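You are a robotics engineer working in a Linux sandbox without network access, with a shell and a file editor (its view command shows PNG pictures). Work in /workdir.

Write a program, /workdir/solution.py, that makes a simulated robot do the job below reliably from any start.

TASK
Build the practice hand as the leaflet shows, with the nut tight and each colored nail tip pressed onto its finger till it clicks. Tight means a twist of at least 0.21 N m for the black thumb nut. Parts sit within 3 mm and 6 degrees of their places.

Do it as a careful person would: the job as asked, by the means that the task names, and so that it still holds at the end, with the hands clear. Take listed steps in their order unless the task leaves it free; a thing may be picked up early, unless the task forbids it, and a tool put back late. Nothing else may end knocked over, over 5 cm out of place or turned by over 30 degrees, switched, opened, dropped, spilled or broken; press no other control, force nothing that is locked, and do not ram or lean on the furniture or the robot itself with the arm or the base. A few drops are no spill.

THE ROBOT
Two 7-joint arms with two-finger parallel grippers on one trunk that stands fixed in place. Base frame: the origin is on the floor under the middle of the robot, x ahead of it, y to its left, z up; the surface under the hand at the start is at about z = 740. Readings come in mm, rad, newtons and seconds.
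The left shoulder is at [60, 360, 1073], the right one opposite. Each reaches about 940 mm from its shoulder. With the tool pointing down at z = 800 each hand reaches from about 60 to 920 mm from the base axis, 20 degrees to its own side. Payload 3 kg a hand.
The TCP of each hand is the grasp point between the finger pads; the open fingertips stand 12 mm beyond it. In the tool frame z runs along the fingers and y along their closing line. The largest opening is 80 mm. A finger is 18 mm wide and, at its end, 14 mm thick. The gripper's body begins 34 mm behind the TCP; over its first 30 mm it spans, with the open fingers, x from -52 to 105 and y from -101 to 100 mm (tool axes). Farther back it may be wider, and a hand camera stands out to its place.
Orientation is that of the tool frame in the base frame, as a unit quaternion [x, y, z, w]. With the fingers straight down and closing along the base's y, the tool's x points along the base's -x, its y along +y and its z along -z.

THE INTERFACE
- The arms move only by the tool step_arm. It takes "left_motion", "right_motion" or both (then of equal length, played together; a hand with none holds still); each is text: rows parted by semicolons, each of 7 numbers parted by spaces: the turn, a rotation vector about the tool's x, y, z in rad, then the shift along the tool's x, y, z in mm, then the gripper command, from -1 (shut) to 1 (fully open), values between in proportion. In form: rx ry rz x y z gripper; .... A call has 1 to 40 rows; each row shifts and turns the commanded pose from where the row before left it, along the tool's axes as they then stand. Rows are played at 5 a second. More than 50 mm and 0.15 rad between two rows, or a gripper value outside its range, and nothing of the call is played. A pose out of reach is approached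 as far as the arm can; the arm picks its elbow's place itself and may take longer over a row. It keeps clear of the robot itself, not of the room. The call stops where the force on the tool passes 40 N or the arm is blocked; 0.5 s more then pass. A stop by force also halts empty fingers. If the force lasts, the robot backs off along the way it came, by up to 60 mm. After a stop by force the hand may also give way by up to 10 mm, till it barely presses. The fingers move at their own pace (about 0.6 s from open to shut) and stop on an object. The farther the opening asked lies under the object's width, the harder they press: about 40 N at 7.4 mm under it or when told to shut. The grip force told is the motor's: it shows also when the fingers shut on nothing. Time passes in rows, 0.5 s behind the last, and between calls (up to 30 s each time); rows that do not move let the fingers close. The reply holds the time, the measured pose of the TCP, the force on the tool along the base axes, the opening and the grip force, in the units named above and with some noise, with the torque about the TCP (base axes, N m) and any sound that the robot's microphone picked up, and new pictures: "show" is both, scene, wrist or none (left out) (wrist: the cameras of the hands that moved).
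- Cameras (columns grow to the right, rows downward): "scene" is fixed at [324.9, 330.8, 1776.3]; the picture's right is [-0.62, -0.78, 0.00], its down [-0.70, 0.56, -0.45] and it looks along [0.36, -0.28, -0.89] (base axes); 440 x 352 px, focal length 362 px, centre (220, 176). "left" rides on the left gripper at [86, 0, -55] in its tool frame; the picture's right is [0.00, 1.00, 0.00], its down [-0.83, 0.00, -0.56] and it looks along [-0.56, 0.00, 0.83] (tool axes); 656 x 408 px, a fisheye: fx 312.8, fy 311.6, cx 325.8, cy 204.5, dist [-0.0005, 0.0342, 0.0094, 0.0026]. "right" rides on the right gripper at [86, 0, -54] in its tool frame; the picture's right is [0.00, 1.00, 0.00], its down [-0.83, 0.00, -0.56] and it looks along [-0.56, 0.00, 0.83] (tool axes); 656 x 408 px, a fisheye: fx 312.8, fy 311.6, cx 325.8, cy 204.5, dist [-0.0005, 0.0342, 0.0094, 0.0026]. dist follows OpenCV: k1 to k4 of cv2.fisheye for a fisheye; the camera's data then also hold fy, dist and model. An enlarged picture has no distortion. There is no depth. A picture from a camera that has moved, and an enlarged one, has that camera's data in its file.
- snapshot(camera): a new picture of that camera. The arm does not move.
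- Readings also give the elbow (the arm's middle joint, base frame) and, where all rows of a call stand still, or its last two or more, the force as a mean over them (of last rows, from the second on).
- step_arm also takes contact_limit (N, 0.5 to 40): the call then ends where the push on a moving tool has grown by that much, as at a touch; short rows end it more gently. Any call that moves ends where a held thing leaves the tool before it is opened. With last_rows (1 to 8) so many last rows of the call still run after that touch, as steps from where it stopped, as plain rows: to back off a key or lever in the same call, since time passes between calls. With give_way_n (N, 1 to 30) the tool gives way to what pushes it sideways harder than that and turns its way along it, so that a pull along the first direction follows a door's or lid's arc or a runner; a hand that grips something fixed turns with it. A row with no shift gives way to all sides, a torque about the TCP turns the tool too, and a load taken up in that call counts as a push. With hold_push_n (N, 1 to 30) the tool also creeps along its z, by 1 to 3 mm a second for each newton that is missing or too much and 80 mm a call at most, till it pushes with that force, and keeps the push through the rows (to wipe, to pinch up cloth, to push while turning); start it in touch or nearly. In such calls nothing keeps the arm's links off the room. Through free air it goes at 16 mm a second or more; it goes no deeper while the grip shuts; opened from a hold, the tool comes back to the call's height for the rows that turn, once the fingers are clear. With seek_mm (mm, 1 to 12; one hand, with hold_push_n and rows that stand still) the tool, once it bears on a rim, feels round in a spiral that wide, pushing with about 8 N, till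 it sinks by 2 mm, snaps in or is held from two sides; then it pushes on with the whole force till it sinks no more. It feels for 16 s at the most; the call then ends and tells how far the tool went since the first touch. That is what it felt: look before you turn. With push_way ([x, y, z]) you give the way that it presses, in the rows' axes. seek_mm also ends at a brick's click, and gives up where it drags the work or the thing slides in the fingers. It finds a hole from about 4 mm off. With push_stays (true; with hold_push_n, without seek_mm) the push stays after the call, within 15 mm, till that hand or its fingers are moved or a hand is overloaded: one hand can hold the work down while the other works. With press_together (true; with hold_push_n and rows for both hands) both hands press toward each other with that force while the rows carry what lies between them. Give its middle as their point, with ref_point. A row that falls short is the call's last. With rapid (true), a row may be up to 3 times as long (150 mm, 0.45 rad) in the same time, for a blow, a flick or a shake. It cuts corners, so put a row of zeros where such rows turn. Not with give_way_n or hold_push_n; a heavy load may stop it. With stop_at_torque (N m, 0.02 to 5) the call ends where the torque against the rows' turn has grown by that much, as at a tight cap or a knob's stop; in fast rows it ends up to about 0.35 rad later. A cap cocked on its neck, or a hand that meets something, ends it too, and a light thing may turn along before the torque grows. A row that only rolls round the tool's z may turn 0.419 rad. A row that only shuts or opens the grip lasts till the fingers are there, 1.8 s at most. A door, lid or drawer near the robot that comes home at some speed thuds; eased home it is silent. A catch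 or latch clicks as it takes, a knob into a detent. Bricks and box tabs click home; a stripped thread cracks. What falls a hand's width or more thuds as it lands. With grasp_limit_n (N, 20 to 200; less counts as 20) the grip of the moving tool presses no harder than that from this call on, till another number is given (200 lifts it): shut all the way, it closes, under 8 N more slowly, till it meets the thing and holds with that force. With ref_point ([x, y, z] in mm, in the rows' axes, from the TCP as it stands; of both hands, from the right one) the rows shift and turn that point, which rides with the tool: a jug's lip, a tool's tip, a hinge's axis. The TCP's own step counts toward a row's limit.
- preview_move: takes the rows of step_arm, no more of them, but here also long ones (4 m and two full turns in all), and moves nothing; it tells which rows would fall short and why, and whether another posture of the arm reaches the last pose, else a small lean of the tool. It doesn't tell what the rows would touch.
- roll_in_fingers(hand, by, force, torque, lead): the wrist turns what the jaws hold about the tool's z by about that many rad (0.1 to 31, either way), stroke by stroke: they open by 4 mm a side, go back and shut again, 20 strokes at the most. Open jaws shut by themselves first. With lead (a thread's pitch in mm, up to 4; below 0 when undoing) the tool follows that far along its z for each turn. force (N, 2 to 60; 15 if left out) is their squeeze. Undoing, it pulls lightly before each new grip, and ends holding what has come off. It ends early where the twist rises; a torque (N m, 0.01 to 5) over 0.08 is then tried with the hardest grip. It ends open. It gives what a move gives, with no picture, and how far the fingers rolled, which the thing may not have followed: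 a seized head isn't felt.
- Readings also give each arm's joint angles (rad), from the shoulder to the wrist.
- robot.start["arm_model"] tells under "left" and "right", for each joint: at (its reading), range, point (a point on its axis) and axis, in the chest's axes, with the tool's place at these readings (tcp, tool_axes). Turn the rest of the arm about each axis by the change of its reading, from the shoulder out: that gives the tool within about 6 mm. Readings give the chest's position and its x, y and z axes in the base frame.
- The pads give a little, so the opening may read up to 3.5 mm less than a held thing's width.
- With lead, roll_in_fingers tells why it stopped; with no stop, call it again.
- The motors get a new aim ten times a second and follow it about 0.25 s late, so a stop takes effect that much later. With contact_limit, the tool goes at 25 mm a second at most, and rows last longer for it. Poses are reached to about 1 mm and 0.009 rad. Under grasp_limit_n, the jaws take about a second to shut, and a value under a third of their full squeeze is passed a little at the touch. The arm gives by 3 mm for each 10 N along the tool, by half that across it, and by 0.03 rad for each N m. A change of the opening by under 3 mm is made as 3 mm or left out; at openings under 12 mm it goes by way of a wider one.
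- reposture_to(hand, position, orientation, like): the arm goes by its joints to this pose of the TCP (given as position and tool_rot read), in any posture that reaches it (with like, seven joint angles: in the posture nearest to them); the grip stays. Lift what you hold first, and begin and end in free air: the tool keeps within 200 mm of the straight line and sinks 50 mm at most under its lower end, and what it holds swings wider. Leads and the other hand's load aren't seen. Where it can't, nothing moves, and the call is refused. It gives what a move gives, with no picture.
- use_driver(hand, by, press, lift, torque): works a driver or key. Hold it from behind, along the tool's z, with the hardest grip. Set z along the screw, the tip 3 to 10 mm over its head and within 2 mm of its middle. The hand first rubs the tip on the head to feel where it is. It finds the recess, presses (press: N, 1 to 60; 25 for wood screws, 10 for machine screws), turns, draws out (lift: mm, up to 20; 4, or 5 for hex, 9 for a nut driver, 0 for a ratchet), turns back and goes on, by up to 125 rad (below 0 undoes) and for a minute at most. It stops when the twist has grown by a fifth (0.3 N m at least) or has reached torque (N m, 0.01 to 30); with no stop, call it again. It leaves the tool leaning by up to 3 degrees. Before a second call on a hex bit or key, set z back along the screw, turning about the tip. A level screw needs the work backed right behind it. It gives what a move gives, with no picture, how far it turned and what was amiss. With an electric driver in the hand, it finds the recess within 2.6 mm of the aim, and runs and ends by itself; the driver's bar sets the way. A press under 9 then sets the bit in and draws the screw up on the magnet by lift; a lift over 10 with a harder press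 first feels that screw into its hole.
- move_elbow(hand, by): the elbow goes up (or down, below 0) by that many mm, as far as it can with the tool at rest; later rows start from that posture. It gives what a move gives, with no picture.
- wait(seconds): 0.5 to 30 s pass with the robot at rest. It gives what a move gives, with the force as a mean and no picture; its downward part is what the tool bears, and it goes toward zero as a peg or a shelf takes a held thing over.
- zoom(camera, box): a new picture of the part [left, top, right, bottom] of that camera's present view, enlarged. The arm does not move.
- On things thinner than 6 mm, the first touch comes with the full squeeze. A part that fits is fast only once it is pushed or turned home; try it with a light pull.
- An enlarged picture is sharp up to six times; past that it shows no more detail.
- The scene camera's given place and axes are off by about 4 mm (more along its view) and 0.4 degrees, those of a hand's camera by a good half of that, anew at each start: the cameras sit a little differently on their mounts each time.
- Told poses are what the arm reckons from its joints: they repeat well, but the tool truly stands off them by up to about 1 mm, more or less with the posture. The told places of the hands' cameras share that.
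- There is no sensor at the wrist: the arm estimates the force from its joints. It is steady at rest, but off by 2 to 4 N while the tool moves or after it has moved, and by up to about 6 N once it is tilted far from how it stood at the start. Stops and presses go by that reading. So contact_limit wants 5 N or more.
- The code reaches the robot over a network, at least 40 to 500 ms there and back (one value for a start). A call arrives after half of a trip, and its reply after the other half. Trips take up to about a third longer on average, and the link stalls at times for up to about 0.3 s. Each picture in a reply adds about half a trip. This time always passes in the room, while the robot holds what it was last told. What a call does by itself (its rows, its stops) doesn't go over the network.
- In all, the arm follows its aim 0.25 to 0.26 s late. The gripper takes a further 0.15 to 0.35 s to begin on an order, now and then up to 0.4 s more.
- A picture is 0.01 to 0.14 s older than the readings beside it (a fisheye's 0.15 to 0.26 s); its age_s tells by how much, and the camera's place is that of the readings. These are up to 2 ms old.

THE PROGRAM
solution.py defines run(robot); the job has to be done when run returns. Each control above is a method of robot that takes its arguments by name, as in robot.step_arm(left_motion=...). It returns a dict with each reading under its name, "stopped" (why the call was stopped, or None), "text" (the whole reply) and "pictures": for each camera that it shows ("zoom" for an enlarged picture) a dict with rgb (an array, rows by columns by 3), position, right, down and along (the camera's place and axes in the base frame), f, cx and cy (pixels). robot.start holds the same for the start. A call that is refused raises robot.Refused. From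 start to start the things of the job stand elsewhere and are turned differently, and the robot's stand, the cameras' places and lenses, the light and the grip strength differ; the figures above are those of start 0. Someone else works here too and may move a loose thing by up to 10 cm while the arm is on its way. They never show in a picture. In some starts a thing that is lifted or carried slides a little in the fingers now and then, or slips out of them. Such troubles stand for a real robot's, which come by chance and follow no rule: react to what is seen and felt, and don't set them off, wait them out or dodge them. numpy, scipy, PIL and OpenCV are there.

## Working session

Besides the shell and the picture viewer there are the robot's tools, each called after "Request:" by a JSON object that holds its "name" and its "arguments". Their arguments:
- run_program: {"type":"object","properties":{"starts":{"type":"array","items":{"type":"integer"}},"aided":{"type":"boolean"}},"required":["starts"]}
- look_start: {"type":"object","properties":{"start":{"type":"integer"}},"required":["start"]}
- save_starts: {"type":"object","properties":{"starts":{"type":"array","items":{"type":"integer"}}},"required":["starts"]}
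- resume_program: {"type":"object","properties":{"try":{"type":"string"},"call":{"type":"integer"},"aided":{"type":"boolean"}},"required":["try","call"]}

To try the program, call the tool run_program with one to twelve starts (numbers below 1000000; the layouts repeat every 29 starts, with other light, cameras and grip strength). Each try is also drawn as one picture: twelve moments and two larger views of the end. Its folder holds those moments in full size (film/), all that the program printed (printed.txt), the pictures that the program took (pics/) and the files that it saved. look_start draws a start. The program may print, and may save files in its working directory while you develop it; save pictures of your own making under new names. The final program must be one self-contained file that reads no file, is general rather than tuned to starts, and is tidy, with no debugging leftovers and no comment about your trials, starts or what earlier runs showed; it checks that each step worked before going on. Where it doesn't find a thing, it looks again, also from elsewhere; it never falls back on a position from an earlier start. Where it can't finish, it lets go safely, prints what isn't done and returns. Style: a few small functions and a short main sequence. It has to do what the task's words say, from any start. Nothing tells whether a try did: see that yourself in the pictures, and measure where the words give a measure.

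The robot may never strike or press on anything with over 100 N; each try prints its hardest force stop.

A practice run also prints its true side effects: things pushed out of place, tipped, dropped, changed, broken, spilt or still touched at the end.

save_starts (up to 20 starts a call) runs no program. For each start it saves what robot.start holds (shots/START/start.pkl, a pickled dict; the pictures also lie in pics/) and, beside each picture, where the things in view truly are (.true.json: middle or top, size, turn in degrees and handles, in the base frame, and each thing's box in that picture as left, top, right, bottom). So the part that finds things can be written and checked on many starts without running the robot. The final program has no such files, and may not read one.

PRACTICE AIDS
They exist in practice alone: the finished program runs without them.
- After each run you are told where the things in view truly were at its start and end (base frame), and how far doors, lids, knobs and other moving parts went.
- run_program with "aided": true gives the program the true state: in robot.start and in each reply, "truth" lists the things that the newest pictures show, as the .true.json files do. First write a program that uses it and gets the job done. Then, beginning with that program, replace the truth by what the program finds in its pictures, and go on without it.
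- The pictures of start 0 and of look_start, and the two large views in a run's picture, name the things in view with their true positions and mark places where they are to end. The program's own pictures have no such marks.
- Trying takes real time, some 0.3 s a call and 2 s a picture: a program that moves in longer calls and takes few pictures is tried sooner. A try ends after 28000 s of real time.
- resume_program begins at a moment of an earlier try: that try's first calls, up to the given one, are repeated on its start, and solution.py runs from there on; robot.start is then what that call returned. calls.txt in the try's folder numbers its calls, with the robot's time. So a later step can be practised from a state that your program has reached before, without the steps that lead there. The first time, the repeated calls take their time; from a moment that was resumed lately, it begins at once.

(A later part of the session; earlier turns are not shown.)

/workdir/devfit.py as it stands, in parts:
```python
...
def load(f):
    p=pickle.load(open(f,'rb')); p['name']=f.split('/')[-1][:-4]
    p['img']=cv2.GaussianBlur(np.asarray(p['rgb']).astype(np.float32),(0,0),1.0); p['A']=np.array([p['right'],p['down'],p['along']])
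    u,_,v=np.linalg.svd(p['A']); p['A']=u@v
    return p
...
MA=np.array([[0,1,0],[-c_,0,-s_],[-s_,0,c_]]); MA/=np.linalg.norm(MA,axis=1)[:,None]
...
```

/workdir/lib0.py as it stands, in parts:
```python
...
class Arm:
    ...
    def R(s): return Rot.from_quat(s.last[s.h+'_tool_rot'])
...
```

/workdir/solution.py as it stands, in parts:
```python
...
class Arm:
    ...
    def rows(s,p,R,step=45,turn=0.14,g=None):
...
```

```bash
cd /workdir && python3 mont.py m.png 3 -s 1.0 shots/{1,2,3,4,5,6}/pics/000_scene.png; ls v | head; cat mont.py
```

```text
m.png
m2.png
m3.png
import sys,cv2,numpy as np
# mont.py out cols [-r] [-s scale] files
a=sys.argv[1:]; out=a.pop(0); c=int(a.pop(0)); rot=False; sc=1
while a[0][0]=='-':
    o=a.pop(0)
    if o=='-r': rot=True
    if o=='-s': sc=float(a.pop(0))
ims=[cv2.imread(f) for f in a]
if rot: ims=[i[::-1,::-1].copy() for i in ims]
if sc!=1: ims=[cv2.resize(i,None,fx=sc,fy=sc,interpolation=cv2.INTER_AREA if sc<1 else cv2.INTER_CUBIC) for i in ims]
H=max(i.shape[0] for i in ims);W=max(i.shape[1] for i in ims)
M=np.zeros((H*((len(ims)+c-1)//c),W*c,3),np.uint8)
for k,i in enumerate(ims):
    cv2.putText(i,'/'.join(a[k].split('/')[-1:])[:-4],(3,12),0,0.45,(0,255,255),1)
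    M[k//c*H:k//c*H+i.shape[0],k%c*W:k%c*W+i.shape[1]]=i
cv2.imwrite(out,M)
```

```bash
cd /workdir && rm -f m.png; python3 mont.py v/m.png 4 -s 1.0 shots/{1,2,3,4,5,6,7,8,9,10,11,12}/pics/000_scene.png; python3 mont.py v/m2.png 3 -r -s 0.8 runs/005_start0/{palm_30,cover_0,nut_0,standL_-135,ring_35,nail_0}.png
```

```text
(no output)
```

View /workdir/v/m.png

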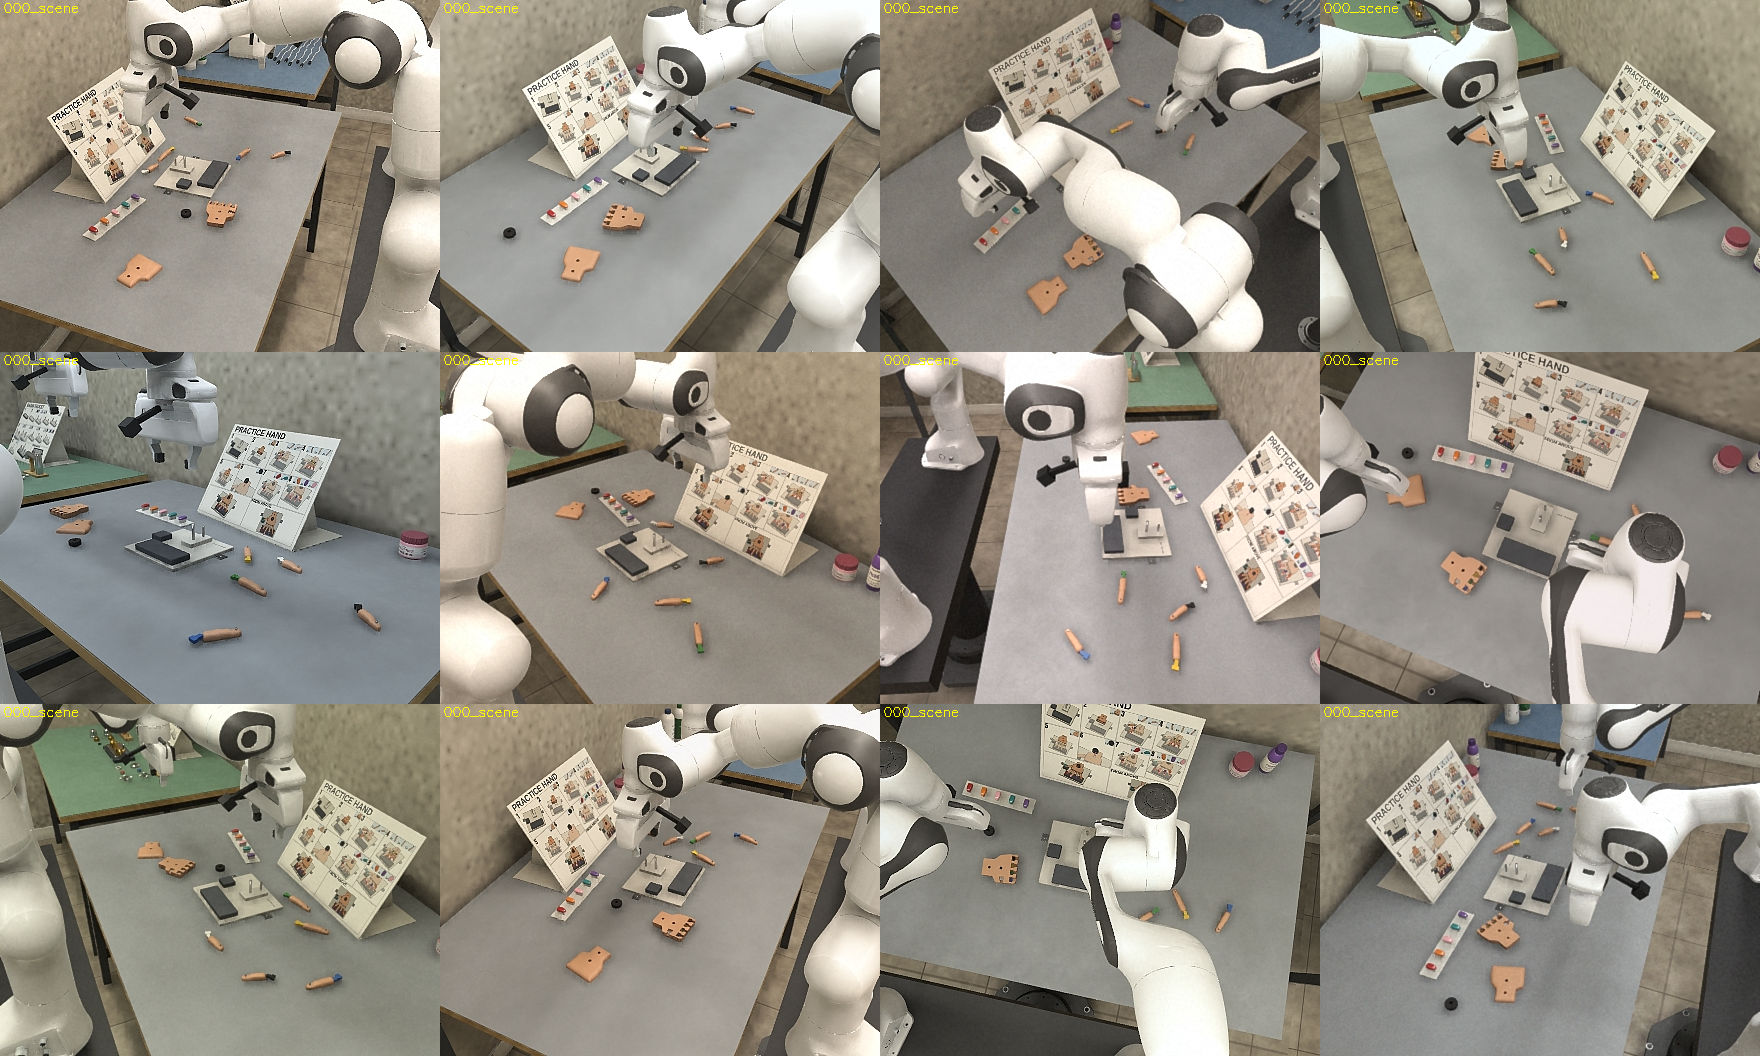

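View /workdir/v/m2.png

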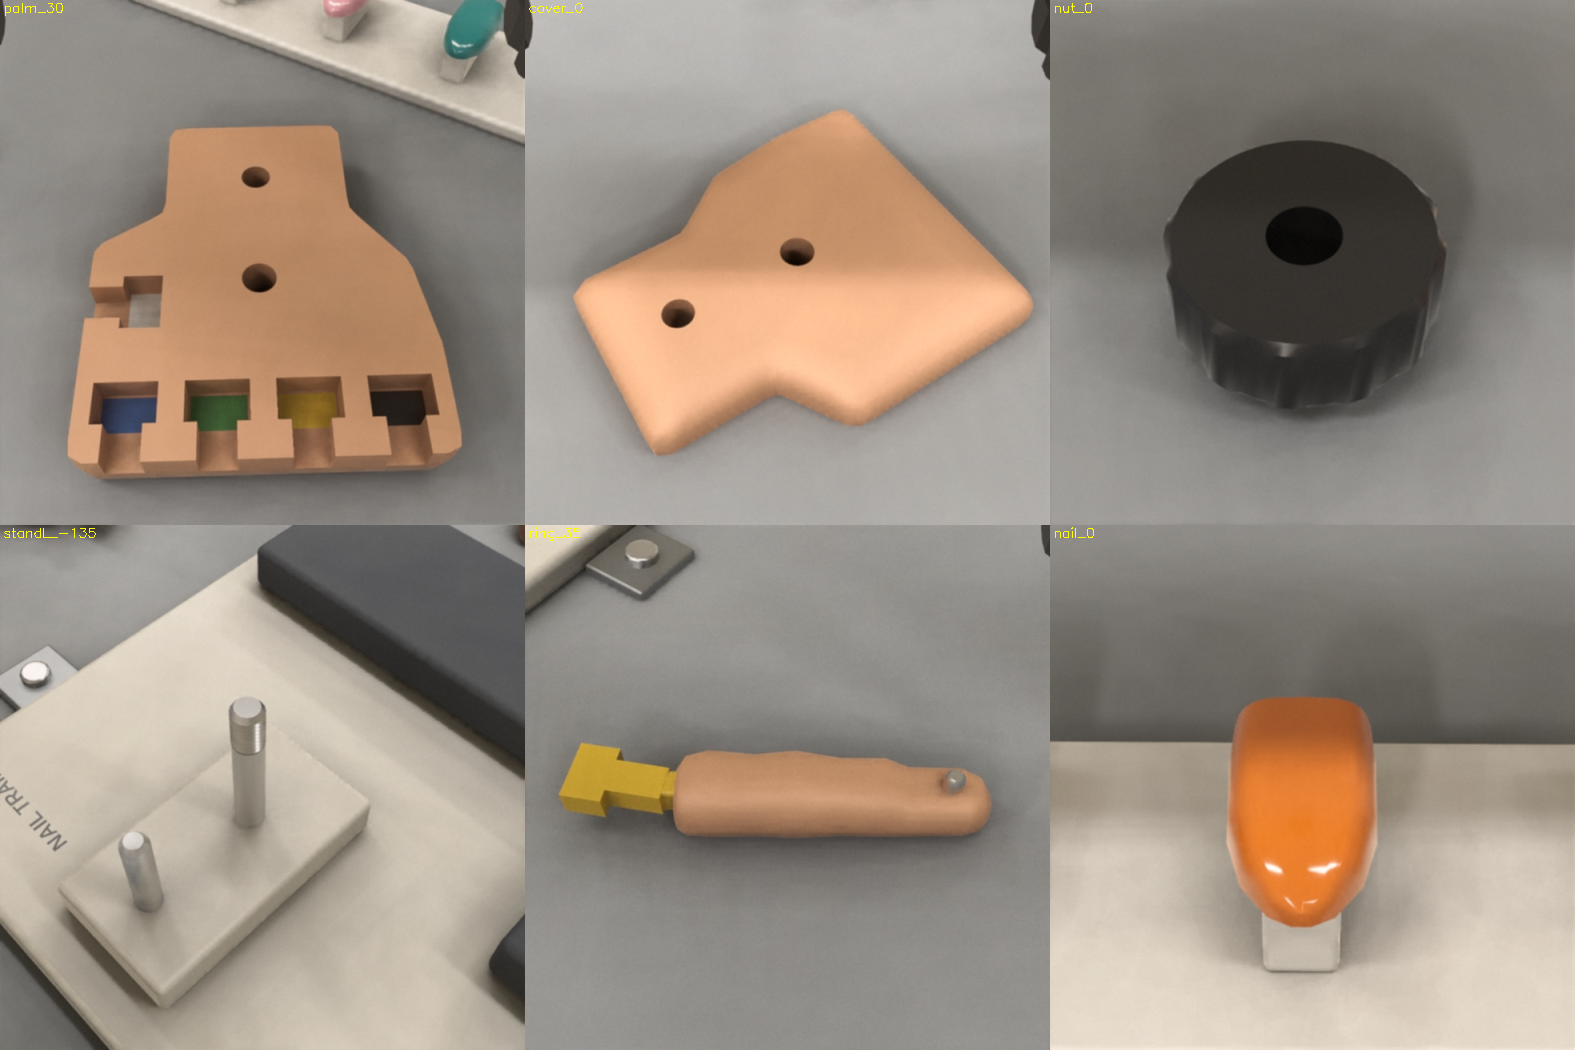

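```bash
cd /workdir && cat > lay.py <<'E'
import json,pickle,numpy as np,glob
def truth(n):
    T={}
    for f in glob.glob(f'shots/{n}/pics/*.true.json'):
        for t in json.load(open(f))['things']: T[t['name']]=t
    return T
SH=dict(L=np.array([60,360.]),R=np.array([60,-360.]))
if __name__=='__main__':
  for n in range(20):
    T=truth(n); s=pickle.load(open(f'shots/{n}/start.pkl','rb'))
    lf=T.get('leaflet'); out=[]
    print(n,'L',np.round(s['left_position']),s['left_tool_rot'],'R',np.round(s['right_position']),s['right_tool_rot'],'chest',s['chest position'],'leaf',lf and (lf['centre'][:2],lf['yaw'],lf['size']), 'n',len(T))
    for k,t in T.items():
        if not any(w in k for w in('practice','nail','nut')): continue
        c=np.array(t['centre'][:2]); d={h:np.linalg.norm(c-SH[h]) for h in SH}
        a=np.radians(lf['yaw']+90); r=c-lf['centre'][:2]; u=r@[np.cos(a),np.sin(a)]+96; v=r@[-np.sin(a),np.cos(a)]
        gap=np.hypot(min(u,0),max(abs(v)-210,0))
        if min(d.values())>770 or gap<110: out.append('%s L%.0f R%.0f gap%.0f(u%.0f v%.0f)'%(k.replace('practice ','').replace(' finger','').replace(' tip',''),d['L'],d['R'],gap,u,v))
    print('    ',' | '.join(out))
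E
python3 lay.py
```

```text
0 L [ 413.  380. 1079.] [0.0, 1.0, 0.0, 0.0] R [ 656. -136. 1036.] [0.0, 1.0, 0.0, 0.0] chest [0.0, -0.0, 1073.1] leaf ([961.0, 100.0], -75.0, [420.0, 193.0, 265.0]) n 14
     index L955 R793 gap111(u-102 v-255) | teal nail L709 R985 gap66(u-32 v267) | pink nail L708 R1017 gap103(u-21 v311) | purple nail L713 R954 gap46(u-44 v224)
1 L [ 653.  239. 1103.] [0.0, 1.0, 0.0, 0.0] R [ 528. -263. 1098.] [0.0, 1.0, 0.0, 0.0] chest [-0.0, 0.1, 1072.9] leaf None n 14Traceback (most recent call last):
  File "/workdir/lay.py", line 16, in <module>
    a=np.radians(lf['yaw']+90); r=c-lf['centre'][:2]; u=r@[np.cos(a),np.sin(a)]+96; v=r@[-np.sin(a),np.cos(a)]
                 ~~^^^^^^^
TypeError: 'NoneType' object is not subscriptable
```

```bash
cd /workdir && python3 -c "
from devfit import *
np.set_printoptions(precision=2,suppress=True,linewidth=200)
import json
for f in sorted(glob.glob('runs/005_start0/*.pkl'))[::3]:
    p=load(f); R=p['A'].T@MA; Rq=Rot.from_quat(p['rot']); print(p['name'],np.round(p['rot'],4).tolist(),(Rq.inv()*Rot.from_matrix(R)).as_rotvec()*1000, R.T@(p['position']-p['tcp']))
print({k:v for k,v in p.items() if k not in('rgb','img')})
"; cat runs/005_start0/pics/000_left.json; ls runs/005_start0/pics | tail -3; tail -5 runs/005_start0/calls.txt
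```

```text
cover_-170 [0.9963, 0.086, -0.002, 0.002] [0.96 0.83 0.31] [ 85.41  -0.62 -53.5 ]
cover_90 [0.7081, -0.7061, -0.001, 0.001] [ 0.44  0.36 -1.02] [ 85.12   0.66 -53.87]
index_148 [0.9611, -0.276, 0.001, -0.001] [-1.73  0.41  0.08] [ 85.81  -0.14 -55.45]
jawL0_p [0.0, 1.0, 0.0, 0.0] [ 0.39 -0.36  0.17] [ 86.08   0.36 -54.33]
jawL50_m [0.0, 1.0, 0.0, 0.0] [ 0.39 -0.36  0.17] [ 86.08   0.36 -54.33]
jawL80_p [0.0, 1.0, 0.0, 0.0] [ 0.39 -0.36  0.17] [ 86.08   0.36 -54.33]
little_195 [0.9915, 0.1301, 0.003, 0.0] [-1.09  0.41 -0.85] [ 85.62  -0.14 -55.26]
middle_111 [0.8225, -0.5687, 0.004, -0.001] [-0.01 -0.17  1.07] [ 85.55  -0.32 -55.85]
nail_-135 [0.9205, 0.3808, -0.081, 0.035] [-0.71  1.04  1.11] [ 85.84  -0.58 -53.72]
nail_-90 [0.7045, 0.7045, -0.062, 0.06] [0.05 0.21 1.19] [ 86.33  -0.64 -53.83]
nail_90 [-0.7033, 0.7053, 0.061, 0.065] [ 0.15  0.96 -0.42] [ 85.36   0.51 -53.72]
nut_0 [-0.002, 0.999, 0.0, 0.044] [-0.16 -1.52  1.96] [ 86.16   0.49 -53.52]
palm_-170 [0.9959, 0.09, 0.0, -0.002] [-0.28  0.2   1.62] [ 84.94  -0.52 -53.75]
palm_0 [0.0, 1.0, 0.0, 0.0] [ 0.25 -0.17 -0.1 ] [ 86.09   0.3  -53.71]
ring_-55 [0.4627, 0.8865, -0.001, 0.0] [-0.68  1.35  0.34] [ 85.1    0.08 -55.36]
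ring_35 [-0.3009, 0.9537, 0.0, 0.001] [-0.2   0.71  0.76] [ 85.51   0.29 -55.3 ]
standL_-45 [0.3841, 0.9233, 0.0, 0.001] [-0.32 -0.09 -0.15] [ 86.44  -0.2  -54.07]
standL_45 [-0.3829, 0.9238, 0.0, 0.004] [-1.6  -0.37  0.92] [ 85.71   0.88 -53.67]
standLw_-45 [0.3841, 0.9233, 0.0, 0.001] [-0.32 -0.06 -0.08] [ 86.45  -0.2  -54.07]
standLw_45 [-0.3829, 0.9238, 0.0, 0.004] [-1.6  -0.37  0.89] [ 85.71   0.88 -53.77]
standR_135 [0.9246, -0.3808, -0.003, 0.001] [ 0.21 -0.68  0.93] [ 85.9   -0.3  -55.57]
standR_90 [-0.7071, 0.7071, -0.001, 0.0] [-0.08  0.44  0.66] [ 85.7    0.07 -55.34]
standRw_135 [0.9246, -0.3808, -0.003, 0.001] [ 0.23 -0.66  0.9 ] [ 85.83  -0.37 -55.57]
standRw_90 [-0.7071, 0.7071, -0.001, 0.0] [-0.13  0.44  0.66] [ 85.7    0.07 -55.34]
thumb_4 [-0.036, 0.9993, -0.004, 0.001] [-1.49  0.04  0.71] [ 85.62  -0.26 -55.64]
{'position': array([ 624.8, -296.2,  882.1]), 'right': array([-0.07,  1.  , -0.01]), 'down': array([0.82, 0.06, 0.56]), 'along': array([ 0.56,  0.03, -0.83]), 'f': 933.4, 'cx': 322.9, 'cy': 336.8, 'age_s': 0.168, 'tcp': array([ 710.3, -290.2,  826.6]), 'rot': array([-0.04,  1.  , -0.  ,  0.  ]), 'hand': 'right', 'width': 80.1, 'joints': [0.168, 0.648, -0.065, 1.798, 0.051, 0.695, 0.005], 'name': 'thumb_4', 'A': array([[-0.07,  1.  , -0.01],
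       [ 0.82,  0.06,  0.56],
       [ 0.56,  0.03, -0.83]])}
{"position": [327.1, 380.2, 1133.0], "right": [0.0003, 1.0, -0.0004], "down": [0.8267, -0.0, 0.5627], "along": [0.5627, -0.0005, -0.8267], "f": 312.8, "cx": 325.8, "cy": 204.5, "fy": 311.6, "dist": [-0.0005, 0.0342, 0.0094, 0.0026], "model": "fisheye", "age_s": 0.207}243_zoom.png
246_zoom.json
246_zoom.png
210 241.5 s wait
211 241.6 s zoom
212 244.4 s step_arm
213 245.6 s wait
214 245.7 s zoom
```

```bash
cd /workdir && sed -i "s/        a=np.radians(lf\['yaw'\]+90)/        lf=lf or dict(yaw=-90,centre=np.array([2000,0]))\n        a=np.radians(lf['yaw']+90)/" lay.py && python3 lay.py | sed 's/\[0.0, 1.0, 0.0, 0.0\]//g; s/, \[420.0, 193.0, 265.0\]//'
```

```text
0 L [ 413.  380. 1079.]  R [ 656. -136. 1036.]  chest [0.0, -0.0, 1073.1] leaf ([961.0, 100.0], -75.0) n 14
     index L955 R793 gap111(u-102 v-255) | teal nail L709 R985 gap66(u-32 v267) | pink nail L708 R1017 gap103(u-21 v311) | purple nail L713 R954 gap46(u-44 v224)
1 L [ 653.  239. 1103.]  R [ 528. -263. 1098.]  chest [-0.0, 0.1, 1072.9] leaf None n 14
     thumb L900 R851 gap1048(u-1048 v-60) | middle L1124 R803 gap1067(u-1044 v-430) | ring L947 R810 gap1057(u-1057 v-167) | teal nail L790 R921 gap1081(u-1081 v156) | red nail L792 R1022 gap1058(u-1055 v289) | pink nail L788 R954 gap1072(u-1072 v200) | purple nail L795 R890 gap1089(u-1089 v112) | orange nail L788 R987 gap1065(u-1064 v245) | nail holder L789 R955 gap1071(u-1071 v200)
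2 L [ 502.  254. 1063.] [0.0, 1.0, 0.0, 0.001] R [ 644. -193. 1014.] [0.001, 1.0, 0.0, 0.0] chest [0.1, -0.1, 1073.0] leaf ([977.0, 16.0], -84.0) n 15
     middle L1013 R782 gap107(u-73 v-288) | black thumb nut L789 R1146 gap265(u8 v475) | teal nail L744 R943 gap69(u-64 v236) | pink nail L738 R973 gap92(u-59 v281) | purple nail L752 R915 gap70(u-70 v191) | nail holder L740 R975 gap90(u-57 v280)
3 L [ 555.  390. 1070.]  R [ 406.  -58. 1106.] [-0.001, 1.0, 0.0, 0.0] chest [-0.1, 0.0, 1072.9] leaf None n 14
     black thumb nut L789 R1086 gap1070(u-1055 v386)
4 L [ 636.  225. 1067.]  R [ 481. -216. 1099.] [-0.001, 1.0, 0.0, 0.001] chest [-0.1, -0.1, 1073.0] leaf None n 14
     index L894 R781 gap1097(u-1097 v-131) | red nail L771 R1023 gap1079(u-1074 v313)
5 L [ 501.  206. 1076.] [0.001, 1.0, -0.001, 0.0] R [ 511. -199. 1010.] [0.001, 1.0, 0.001, -0.001] chest [0.1, 0.2, 1073.0] leaf None n 14
     
6 L [ 560.  322. 1056.]  R [ 671. -162. 1076.]  chest [-0.1, 0.0, 1072.9] leaf ([968.0, -84.0], -84.0) n 15
     hand palm L789 R1028 gap186(u16 v396) | thumb L779 R875 gap53(u-53 v212) | little L878 R761 gap90(u-90 v-30)
7 L [ 558.  239. 1066.]  R [ 544. -304. 1077.] [0.001, 1.0, 0.0, 0.001] chest [0.0, 0.1, 1072.9] leaf None n 14
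     teal nail L787 R881 gap1098(u-1098 v108) | purple nail L813 R869 gap1086(u-1086 v65)
8 L [ 568.  293. 1020.] [0.0, 1.0, 0.0, -0.001] R [ 552. -248. 1064.] [0.0, 1.0, 0.0, 0.001] chest [0.2, -0.1, 1073.0] leaf None n 14
     purple nail L780 R875 gap1105(u-1105 v109)
9 L [ 481.  211. 1033.] [0.001, 1.0, -0.001, 0.0] R [ 566. -295. 1086.]  chest [-0.1, -0.0, 1072.9] leaf ([905.0, -161.0], -90.0) n 15
     middle L869 R716 gap59(u-59 v-7) | ring L924 R666 gap87(u-87 v-124) | purple nail L729 R829 gap88(u-65 v269)
10 L [ 550.  195. 1040.]  R [ 600. -232. 1008.]  chest [-0.0, 0.1, 1073.1] leaf ([948.0, -50.0], -88.0) n 15
     little L930 R724 gap85(u-85 v-181) | teal nail L785 R875 gap45(u-45 v159) | red nail L751 R953 gap93(u-41 v294) | pink nail L770 R899 gap44(u-44 v204) | purple nail L801 R852 gap46(u-46 v114) | orange nail L759 R925 gap58(u-42 v249) | nail holder L772 R901 gap42(u-42 v204)
11 L [ 558.  187. 1050.] [0.001, 1.0, 0.0, 0.001] R [ 597. -236. 1005.]  chest [-0.0, 0.0, 1072.9] leaf ([911.0, -122.0], -94.0) n 15
     little L873 R691 gap77(u-77 v-87) | purple nail L717 R821 gap99(u-99 v220)
12 L [ 461.  241. 1052.]  R [ 621. -191. 1022.] [0.001, 1.0, 0.0, 0.0] chest [-0.1, -0.1, 1073.1] leaf ([1014.0, -77.0], -93.0) n 14
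     index L970 R744 gap110(u-110 v-203) | ring L917 R786 gap95(u-95 v-88) | teal nail L782 R948 gap121(u-107 v267) | pink nail L774 R975 gap149(u-110 v312) | purple nail L791 R921 gap107(u-106 v222)
13 L [ 532.  255. 1102.] [0.001, 1.0, 0.001, 0.0] R [ 548. -112. 1072.]  chest [0.1, 0.0, 1073.4] leaf ([922.0, -41.0], -93.0) n 14
     index L830 R702 gap96(u-96 v-105) | middle L906 R693 gap73(u-73 v-205) | teal nail L784 R1003 gap98(u-3 v308) | red nail L814 R1115 gap231(u24 v441) | pink nail L791 R1039 gap142(u5 v352) | purple nail L779 R967 gap55(u-12 v264) | orange nail L802 R1077 gap186(u15 v396)
14 L [ 527.  365. 1062.] [0.0, 1.0, 0.002, 0.001] R [ 590. -160. 1006.] [0.0, 1.0, 0.0, -0.001] chest [0.0, -0.1, 1073.1] leaf ([982.0, -35.0], -88.0) n 15
     little L915 R761 gap92(u-92 v-138) | black thumb nut L773 R908 gap73(u-73 v199)
15 L [ 478.  190. 1094.] [0.001, 1.0, 0.0, 0.0] R [ 500. -199. 1056.]  chest [-0.1, 0.1, 1072.9] leaf None n 13
     black thumb nut L838 R1033 gap1014(u-1013 v254)
16 L [ 557.  241. 1074.]  R [ 622. -149. 1103.]  chest [0.2, 0.0, 1073.0] leaf None n 14
     thumb L916 R813 gap1066(u-1066 v-124) | teal nail L784 R918 gap1086(u-1086 v158) | purple nail L803 R899 gap1080(u-1080 v114)
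17 L [ 486.  235. 1018.] [-0.001, 1.0, 0.0, 0.0] R [ 609. -199. 1044.]  chest [0.1, 0.0, 1073.2] leaf ([949.0, -1.0], -93.0) n 15
     teal nail L723 R891 gap101(u-101 v180) | pink nail L715 R921 gap102(u-101 v225) | purple nail L733 R863 gap100(u-100 v135) | nail holder L717 R923 gap100(u-99 v225)
18 L [ 472.  390. 1077.] [-0.001, 1.0, 0.0, 0.0] R [ 407.  -52. 1082.]  chest [0.1, 0.1, 1073.1] leaf None n 13
     black thumb nut L832 R1200 gap1074(u-1028 v520) | teal nail L786 R968 gap1070(u-1070 v221) | purple nail L805 R950 gap1060(u-1060 v177)
19 L [ 515.  250. 1102.]  R [ 632. -266. 1006.]  chest [0.1, -0.1, 1073.1] leaf ([942.0, -114.0], -87.0) n 15
     thumb L980 R735 gap63(u-63 v-169) | teal nail L729 R873 gap101(u-70 v283) | purple nail L740 R844 gap81(u-76 v238)
```

```bash
cd /workdir && mkdir -p src && cat > src/a_base.py <<'E'
"""Builds the practice hand: palm, five fingers, cover, nut and five nail tips.

Lengths are in mm and angles in degrees.  A pose is a 4x4 matrix.  The pose of a gripper is kept with z up
and x pointing from its camera to its jaws, so that the identity means "straight down, camera on the near side".
"""
from dataclasses import dataclass, field
from itertools import product

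import cv2
import numpy as np
from numpy.linalg import inv, norm
from scipy.spatial import ConvexHull
from scipy.spatial.transform import Rotation


class Failed(Exception):
    """A step that did not work."""


# ---------------------------------------------------------------- poses

def frame(x=0, y=0, z=0, rx=0, ry=0, rz=0):
    """The pose made of a shift and a rotation vector."""
    pose = np.eye(4)
    pose[:3, :3] = Rotation.from_rotvec([rx, ry, rz], degrees=True).as_matrix()
    pose[:3, 3] = x, y, z
    return pose


def vector(pose):
    """The six numbers that frame() makes this pose from."""
    return np.r_[pose[:3, 3], Rotation.from_matrix(pose[:3, :3]).as_rotvec(degrees=True)]


def apply(pose, points):
    return np.asarray(points, float) @ pose[:3, :3].T + pose[:3, 3]


def heading(pose):
    return np.degrees(np.arctan2(pose[1, 0] - pose[0, 1], pose[0, 0] + pose[1, 1]))


def wrap(angle):
    return (angle + 180) % 360 - 180


def raised(pose, by):
    return frame(z=by) @ pose


TOOL = frame(ry=180)
CAMERA = np.array([[0, .8269, .5623, -85.6], [1, 0, 0, 0], [0, .5623, -.8269, 54.5], [0, 0, 0, 1]])
E
cat > src/x_survey.py <<'E'
import pickle
class Arm:
    def __init__(s,robot,side):
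        s.r=robot;s.side=side;s.last=robot.start;s.sign=1 if side=='left' else -1;s.sh=np.array([60,360*s.sign,1073.])
    @property
    def pose(s):
        T=np.eye(4);T[:3,:3]=Rotation.from_quat(s.last[s.side+'_tool_rot']).as_matrix();T[:3,3]=s.last[s.side+'_position'];return T@TOOL
    def rel(s,T):
        d=T[:3,3]-s.sh; az=np.degrees(np.arctan2(d[1],d[0])); return az,wrap(heading(T)-az+45*s.sign)
    def go(s,G):
        A=s.pose
        def six(T):
            az,r=s.rel(T); v=vector(T@frame(rz=-heading(T))); return np.r_[T[:3,3],v[3:5],az+r-45*s.sign]
        a,b=six(A),six(G); d=b-a; n=int(max(norm(d[:3])/45,norm(d[3:])/8))+1; rows=[]
        for i in range(1,n+1):
            v=a+d*i/n; B=frame(*v[:5])@frame(rz=v[5]); w=vector(TOOL@inv(A)@B@TOOL); rows.append([*np.radians(w[3:]),*w[:3],1]); A=B
        for i in range(0,n,40):
            s.last=s.r.step_arm(**{s.side+'_motion':';'.join(' '.join('%.5f'%x for x in r) for r in rows[i:i+40])+(';0 0 0 0 0 0 1' if len(rows[i:i+40])<40 else '')})
        e=vector(inv(G)@s.pose)
        if norm(e[:3])>3 or s.last['stopped']: print('off',s.side,e.round(1),s.last['stopped'])
    def shot(s,name,box=None):
        r=s.r.snapshot(camera=s.side) if box is None else s.r.zoom(camera=s.side,box=box)
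        p=dict(r['pictures'][s.side if box is None else 'zoom'],pose=s.pose,side=s.side,truth=r.get('truth'),width=s.last[s.side+'_width'])
        pickle.dump(p,open(name+'.pkl','wb')); return r
def run(robot):
    T={}
    arms=[Arm(robot,'left'),Arm(robot,'right')]
    for a in arms: a.go(frame(480,380*a.sign,1090))
    for a in arms:
        for t in a.shot('sur0_'+a.side).get('truth',[]): T[t['name']]=t
        a.shot('jawz_'+a.side,[150,200,500,408])
    for a in arms:
        a.go(frame(640,(330 if a.sign>0 else -230),1110,0,20,0))
        for t in a.shot('sur1_'+a.side).get('truth',[]): T[t['name']]=t
        a.shot('sur1z_'+a.side,[100,0,556,408])
        a.go(frame(600,20,930)); a.shot('mid_'+a.side); a.shot('midz_'+a.side,[124,0,532,408])
        names=[k for k in T if any(w in k for w in (('palm','cover','nut','holder') if a.sign>0 else ('finger','practice thumb')))]
        for k in names:
            c=np.array(T[k]['centre']); G=frame(c[0]-10,c[1],900)
            d=c[:2]-a.sh[:2]
            if norm(d)>770: G[:2,3]-=d/norm(d)*(norm(d)-770)
            G[0,3]=min(G[0,3],790)
            a.go(G); a.shot('near_'+k.split()[-2 if 'finger' in k else -1],[124,0,532,408])
        a.go(frame(480,380*a.sign,1090))
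    pickle.dump(T,open('truth.pkl','wb'))
E
cat src/a_base.py src/x_survey.py > solution.py; python3 -c "
exec(open('solution.py').read()); print(np.linalg.det(CAMERA[:3,:3])); print((TOOL@CAMERA).round(3))"
```

```text
0.9999449
[[  0.     -0.827  -0.562  85.6  ]
 [  1.      0.      0.      0.   ]
 [  0.     -0.562   0.827 -54.5  ]
 [  0.      0.      0.      1.   ]]
```

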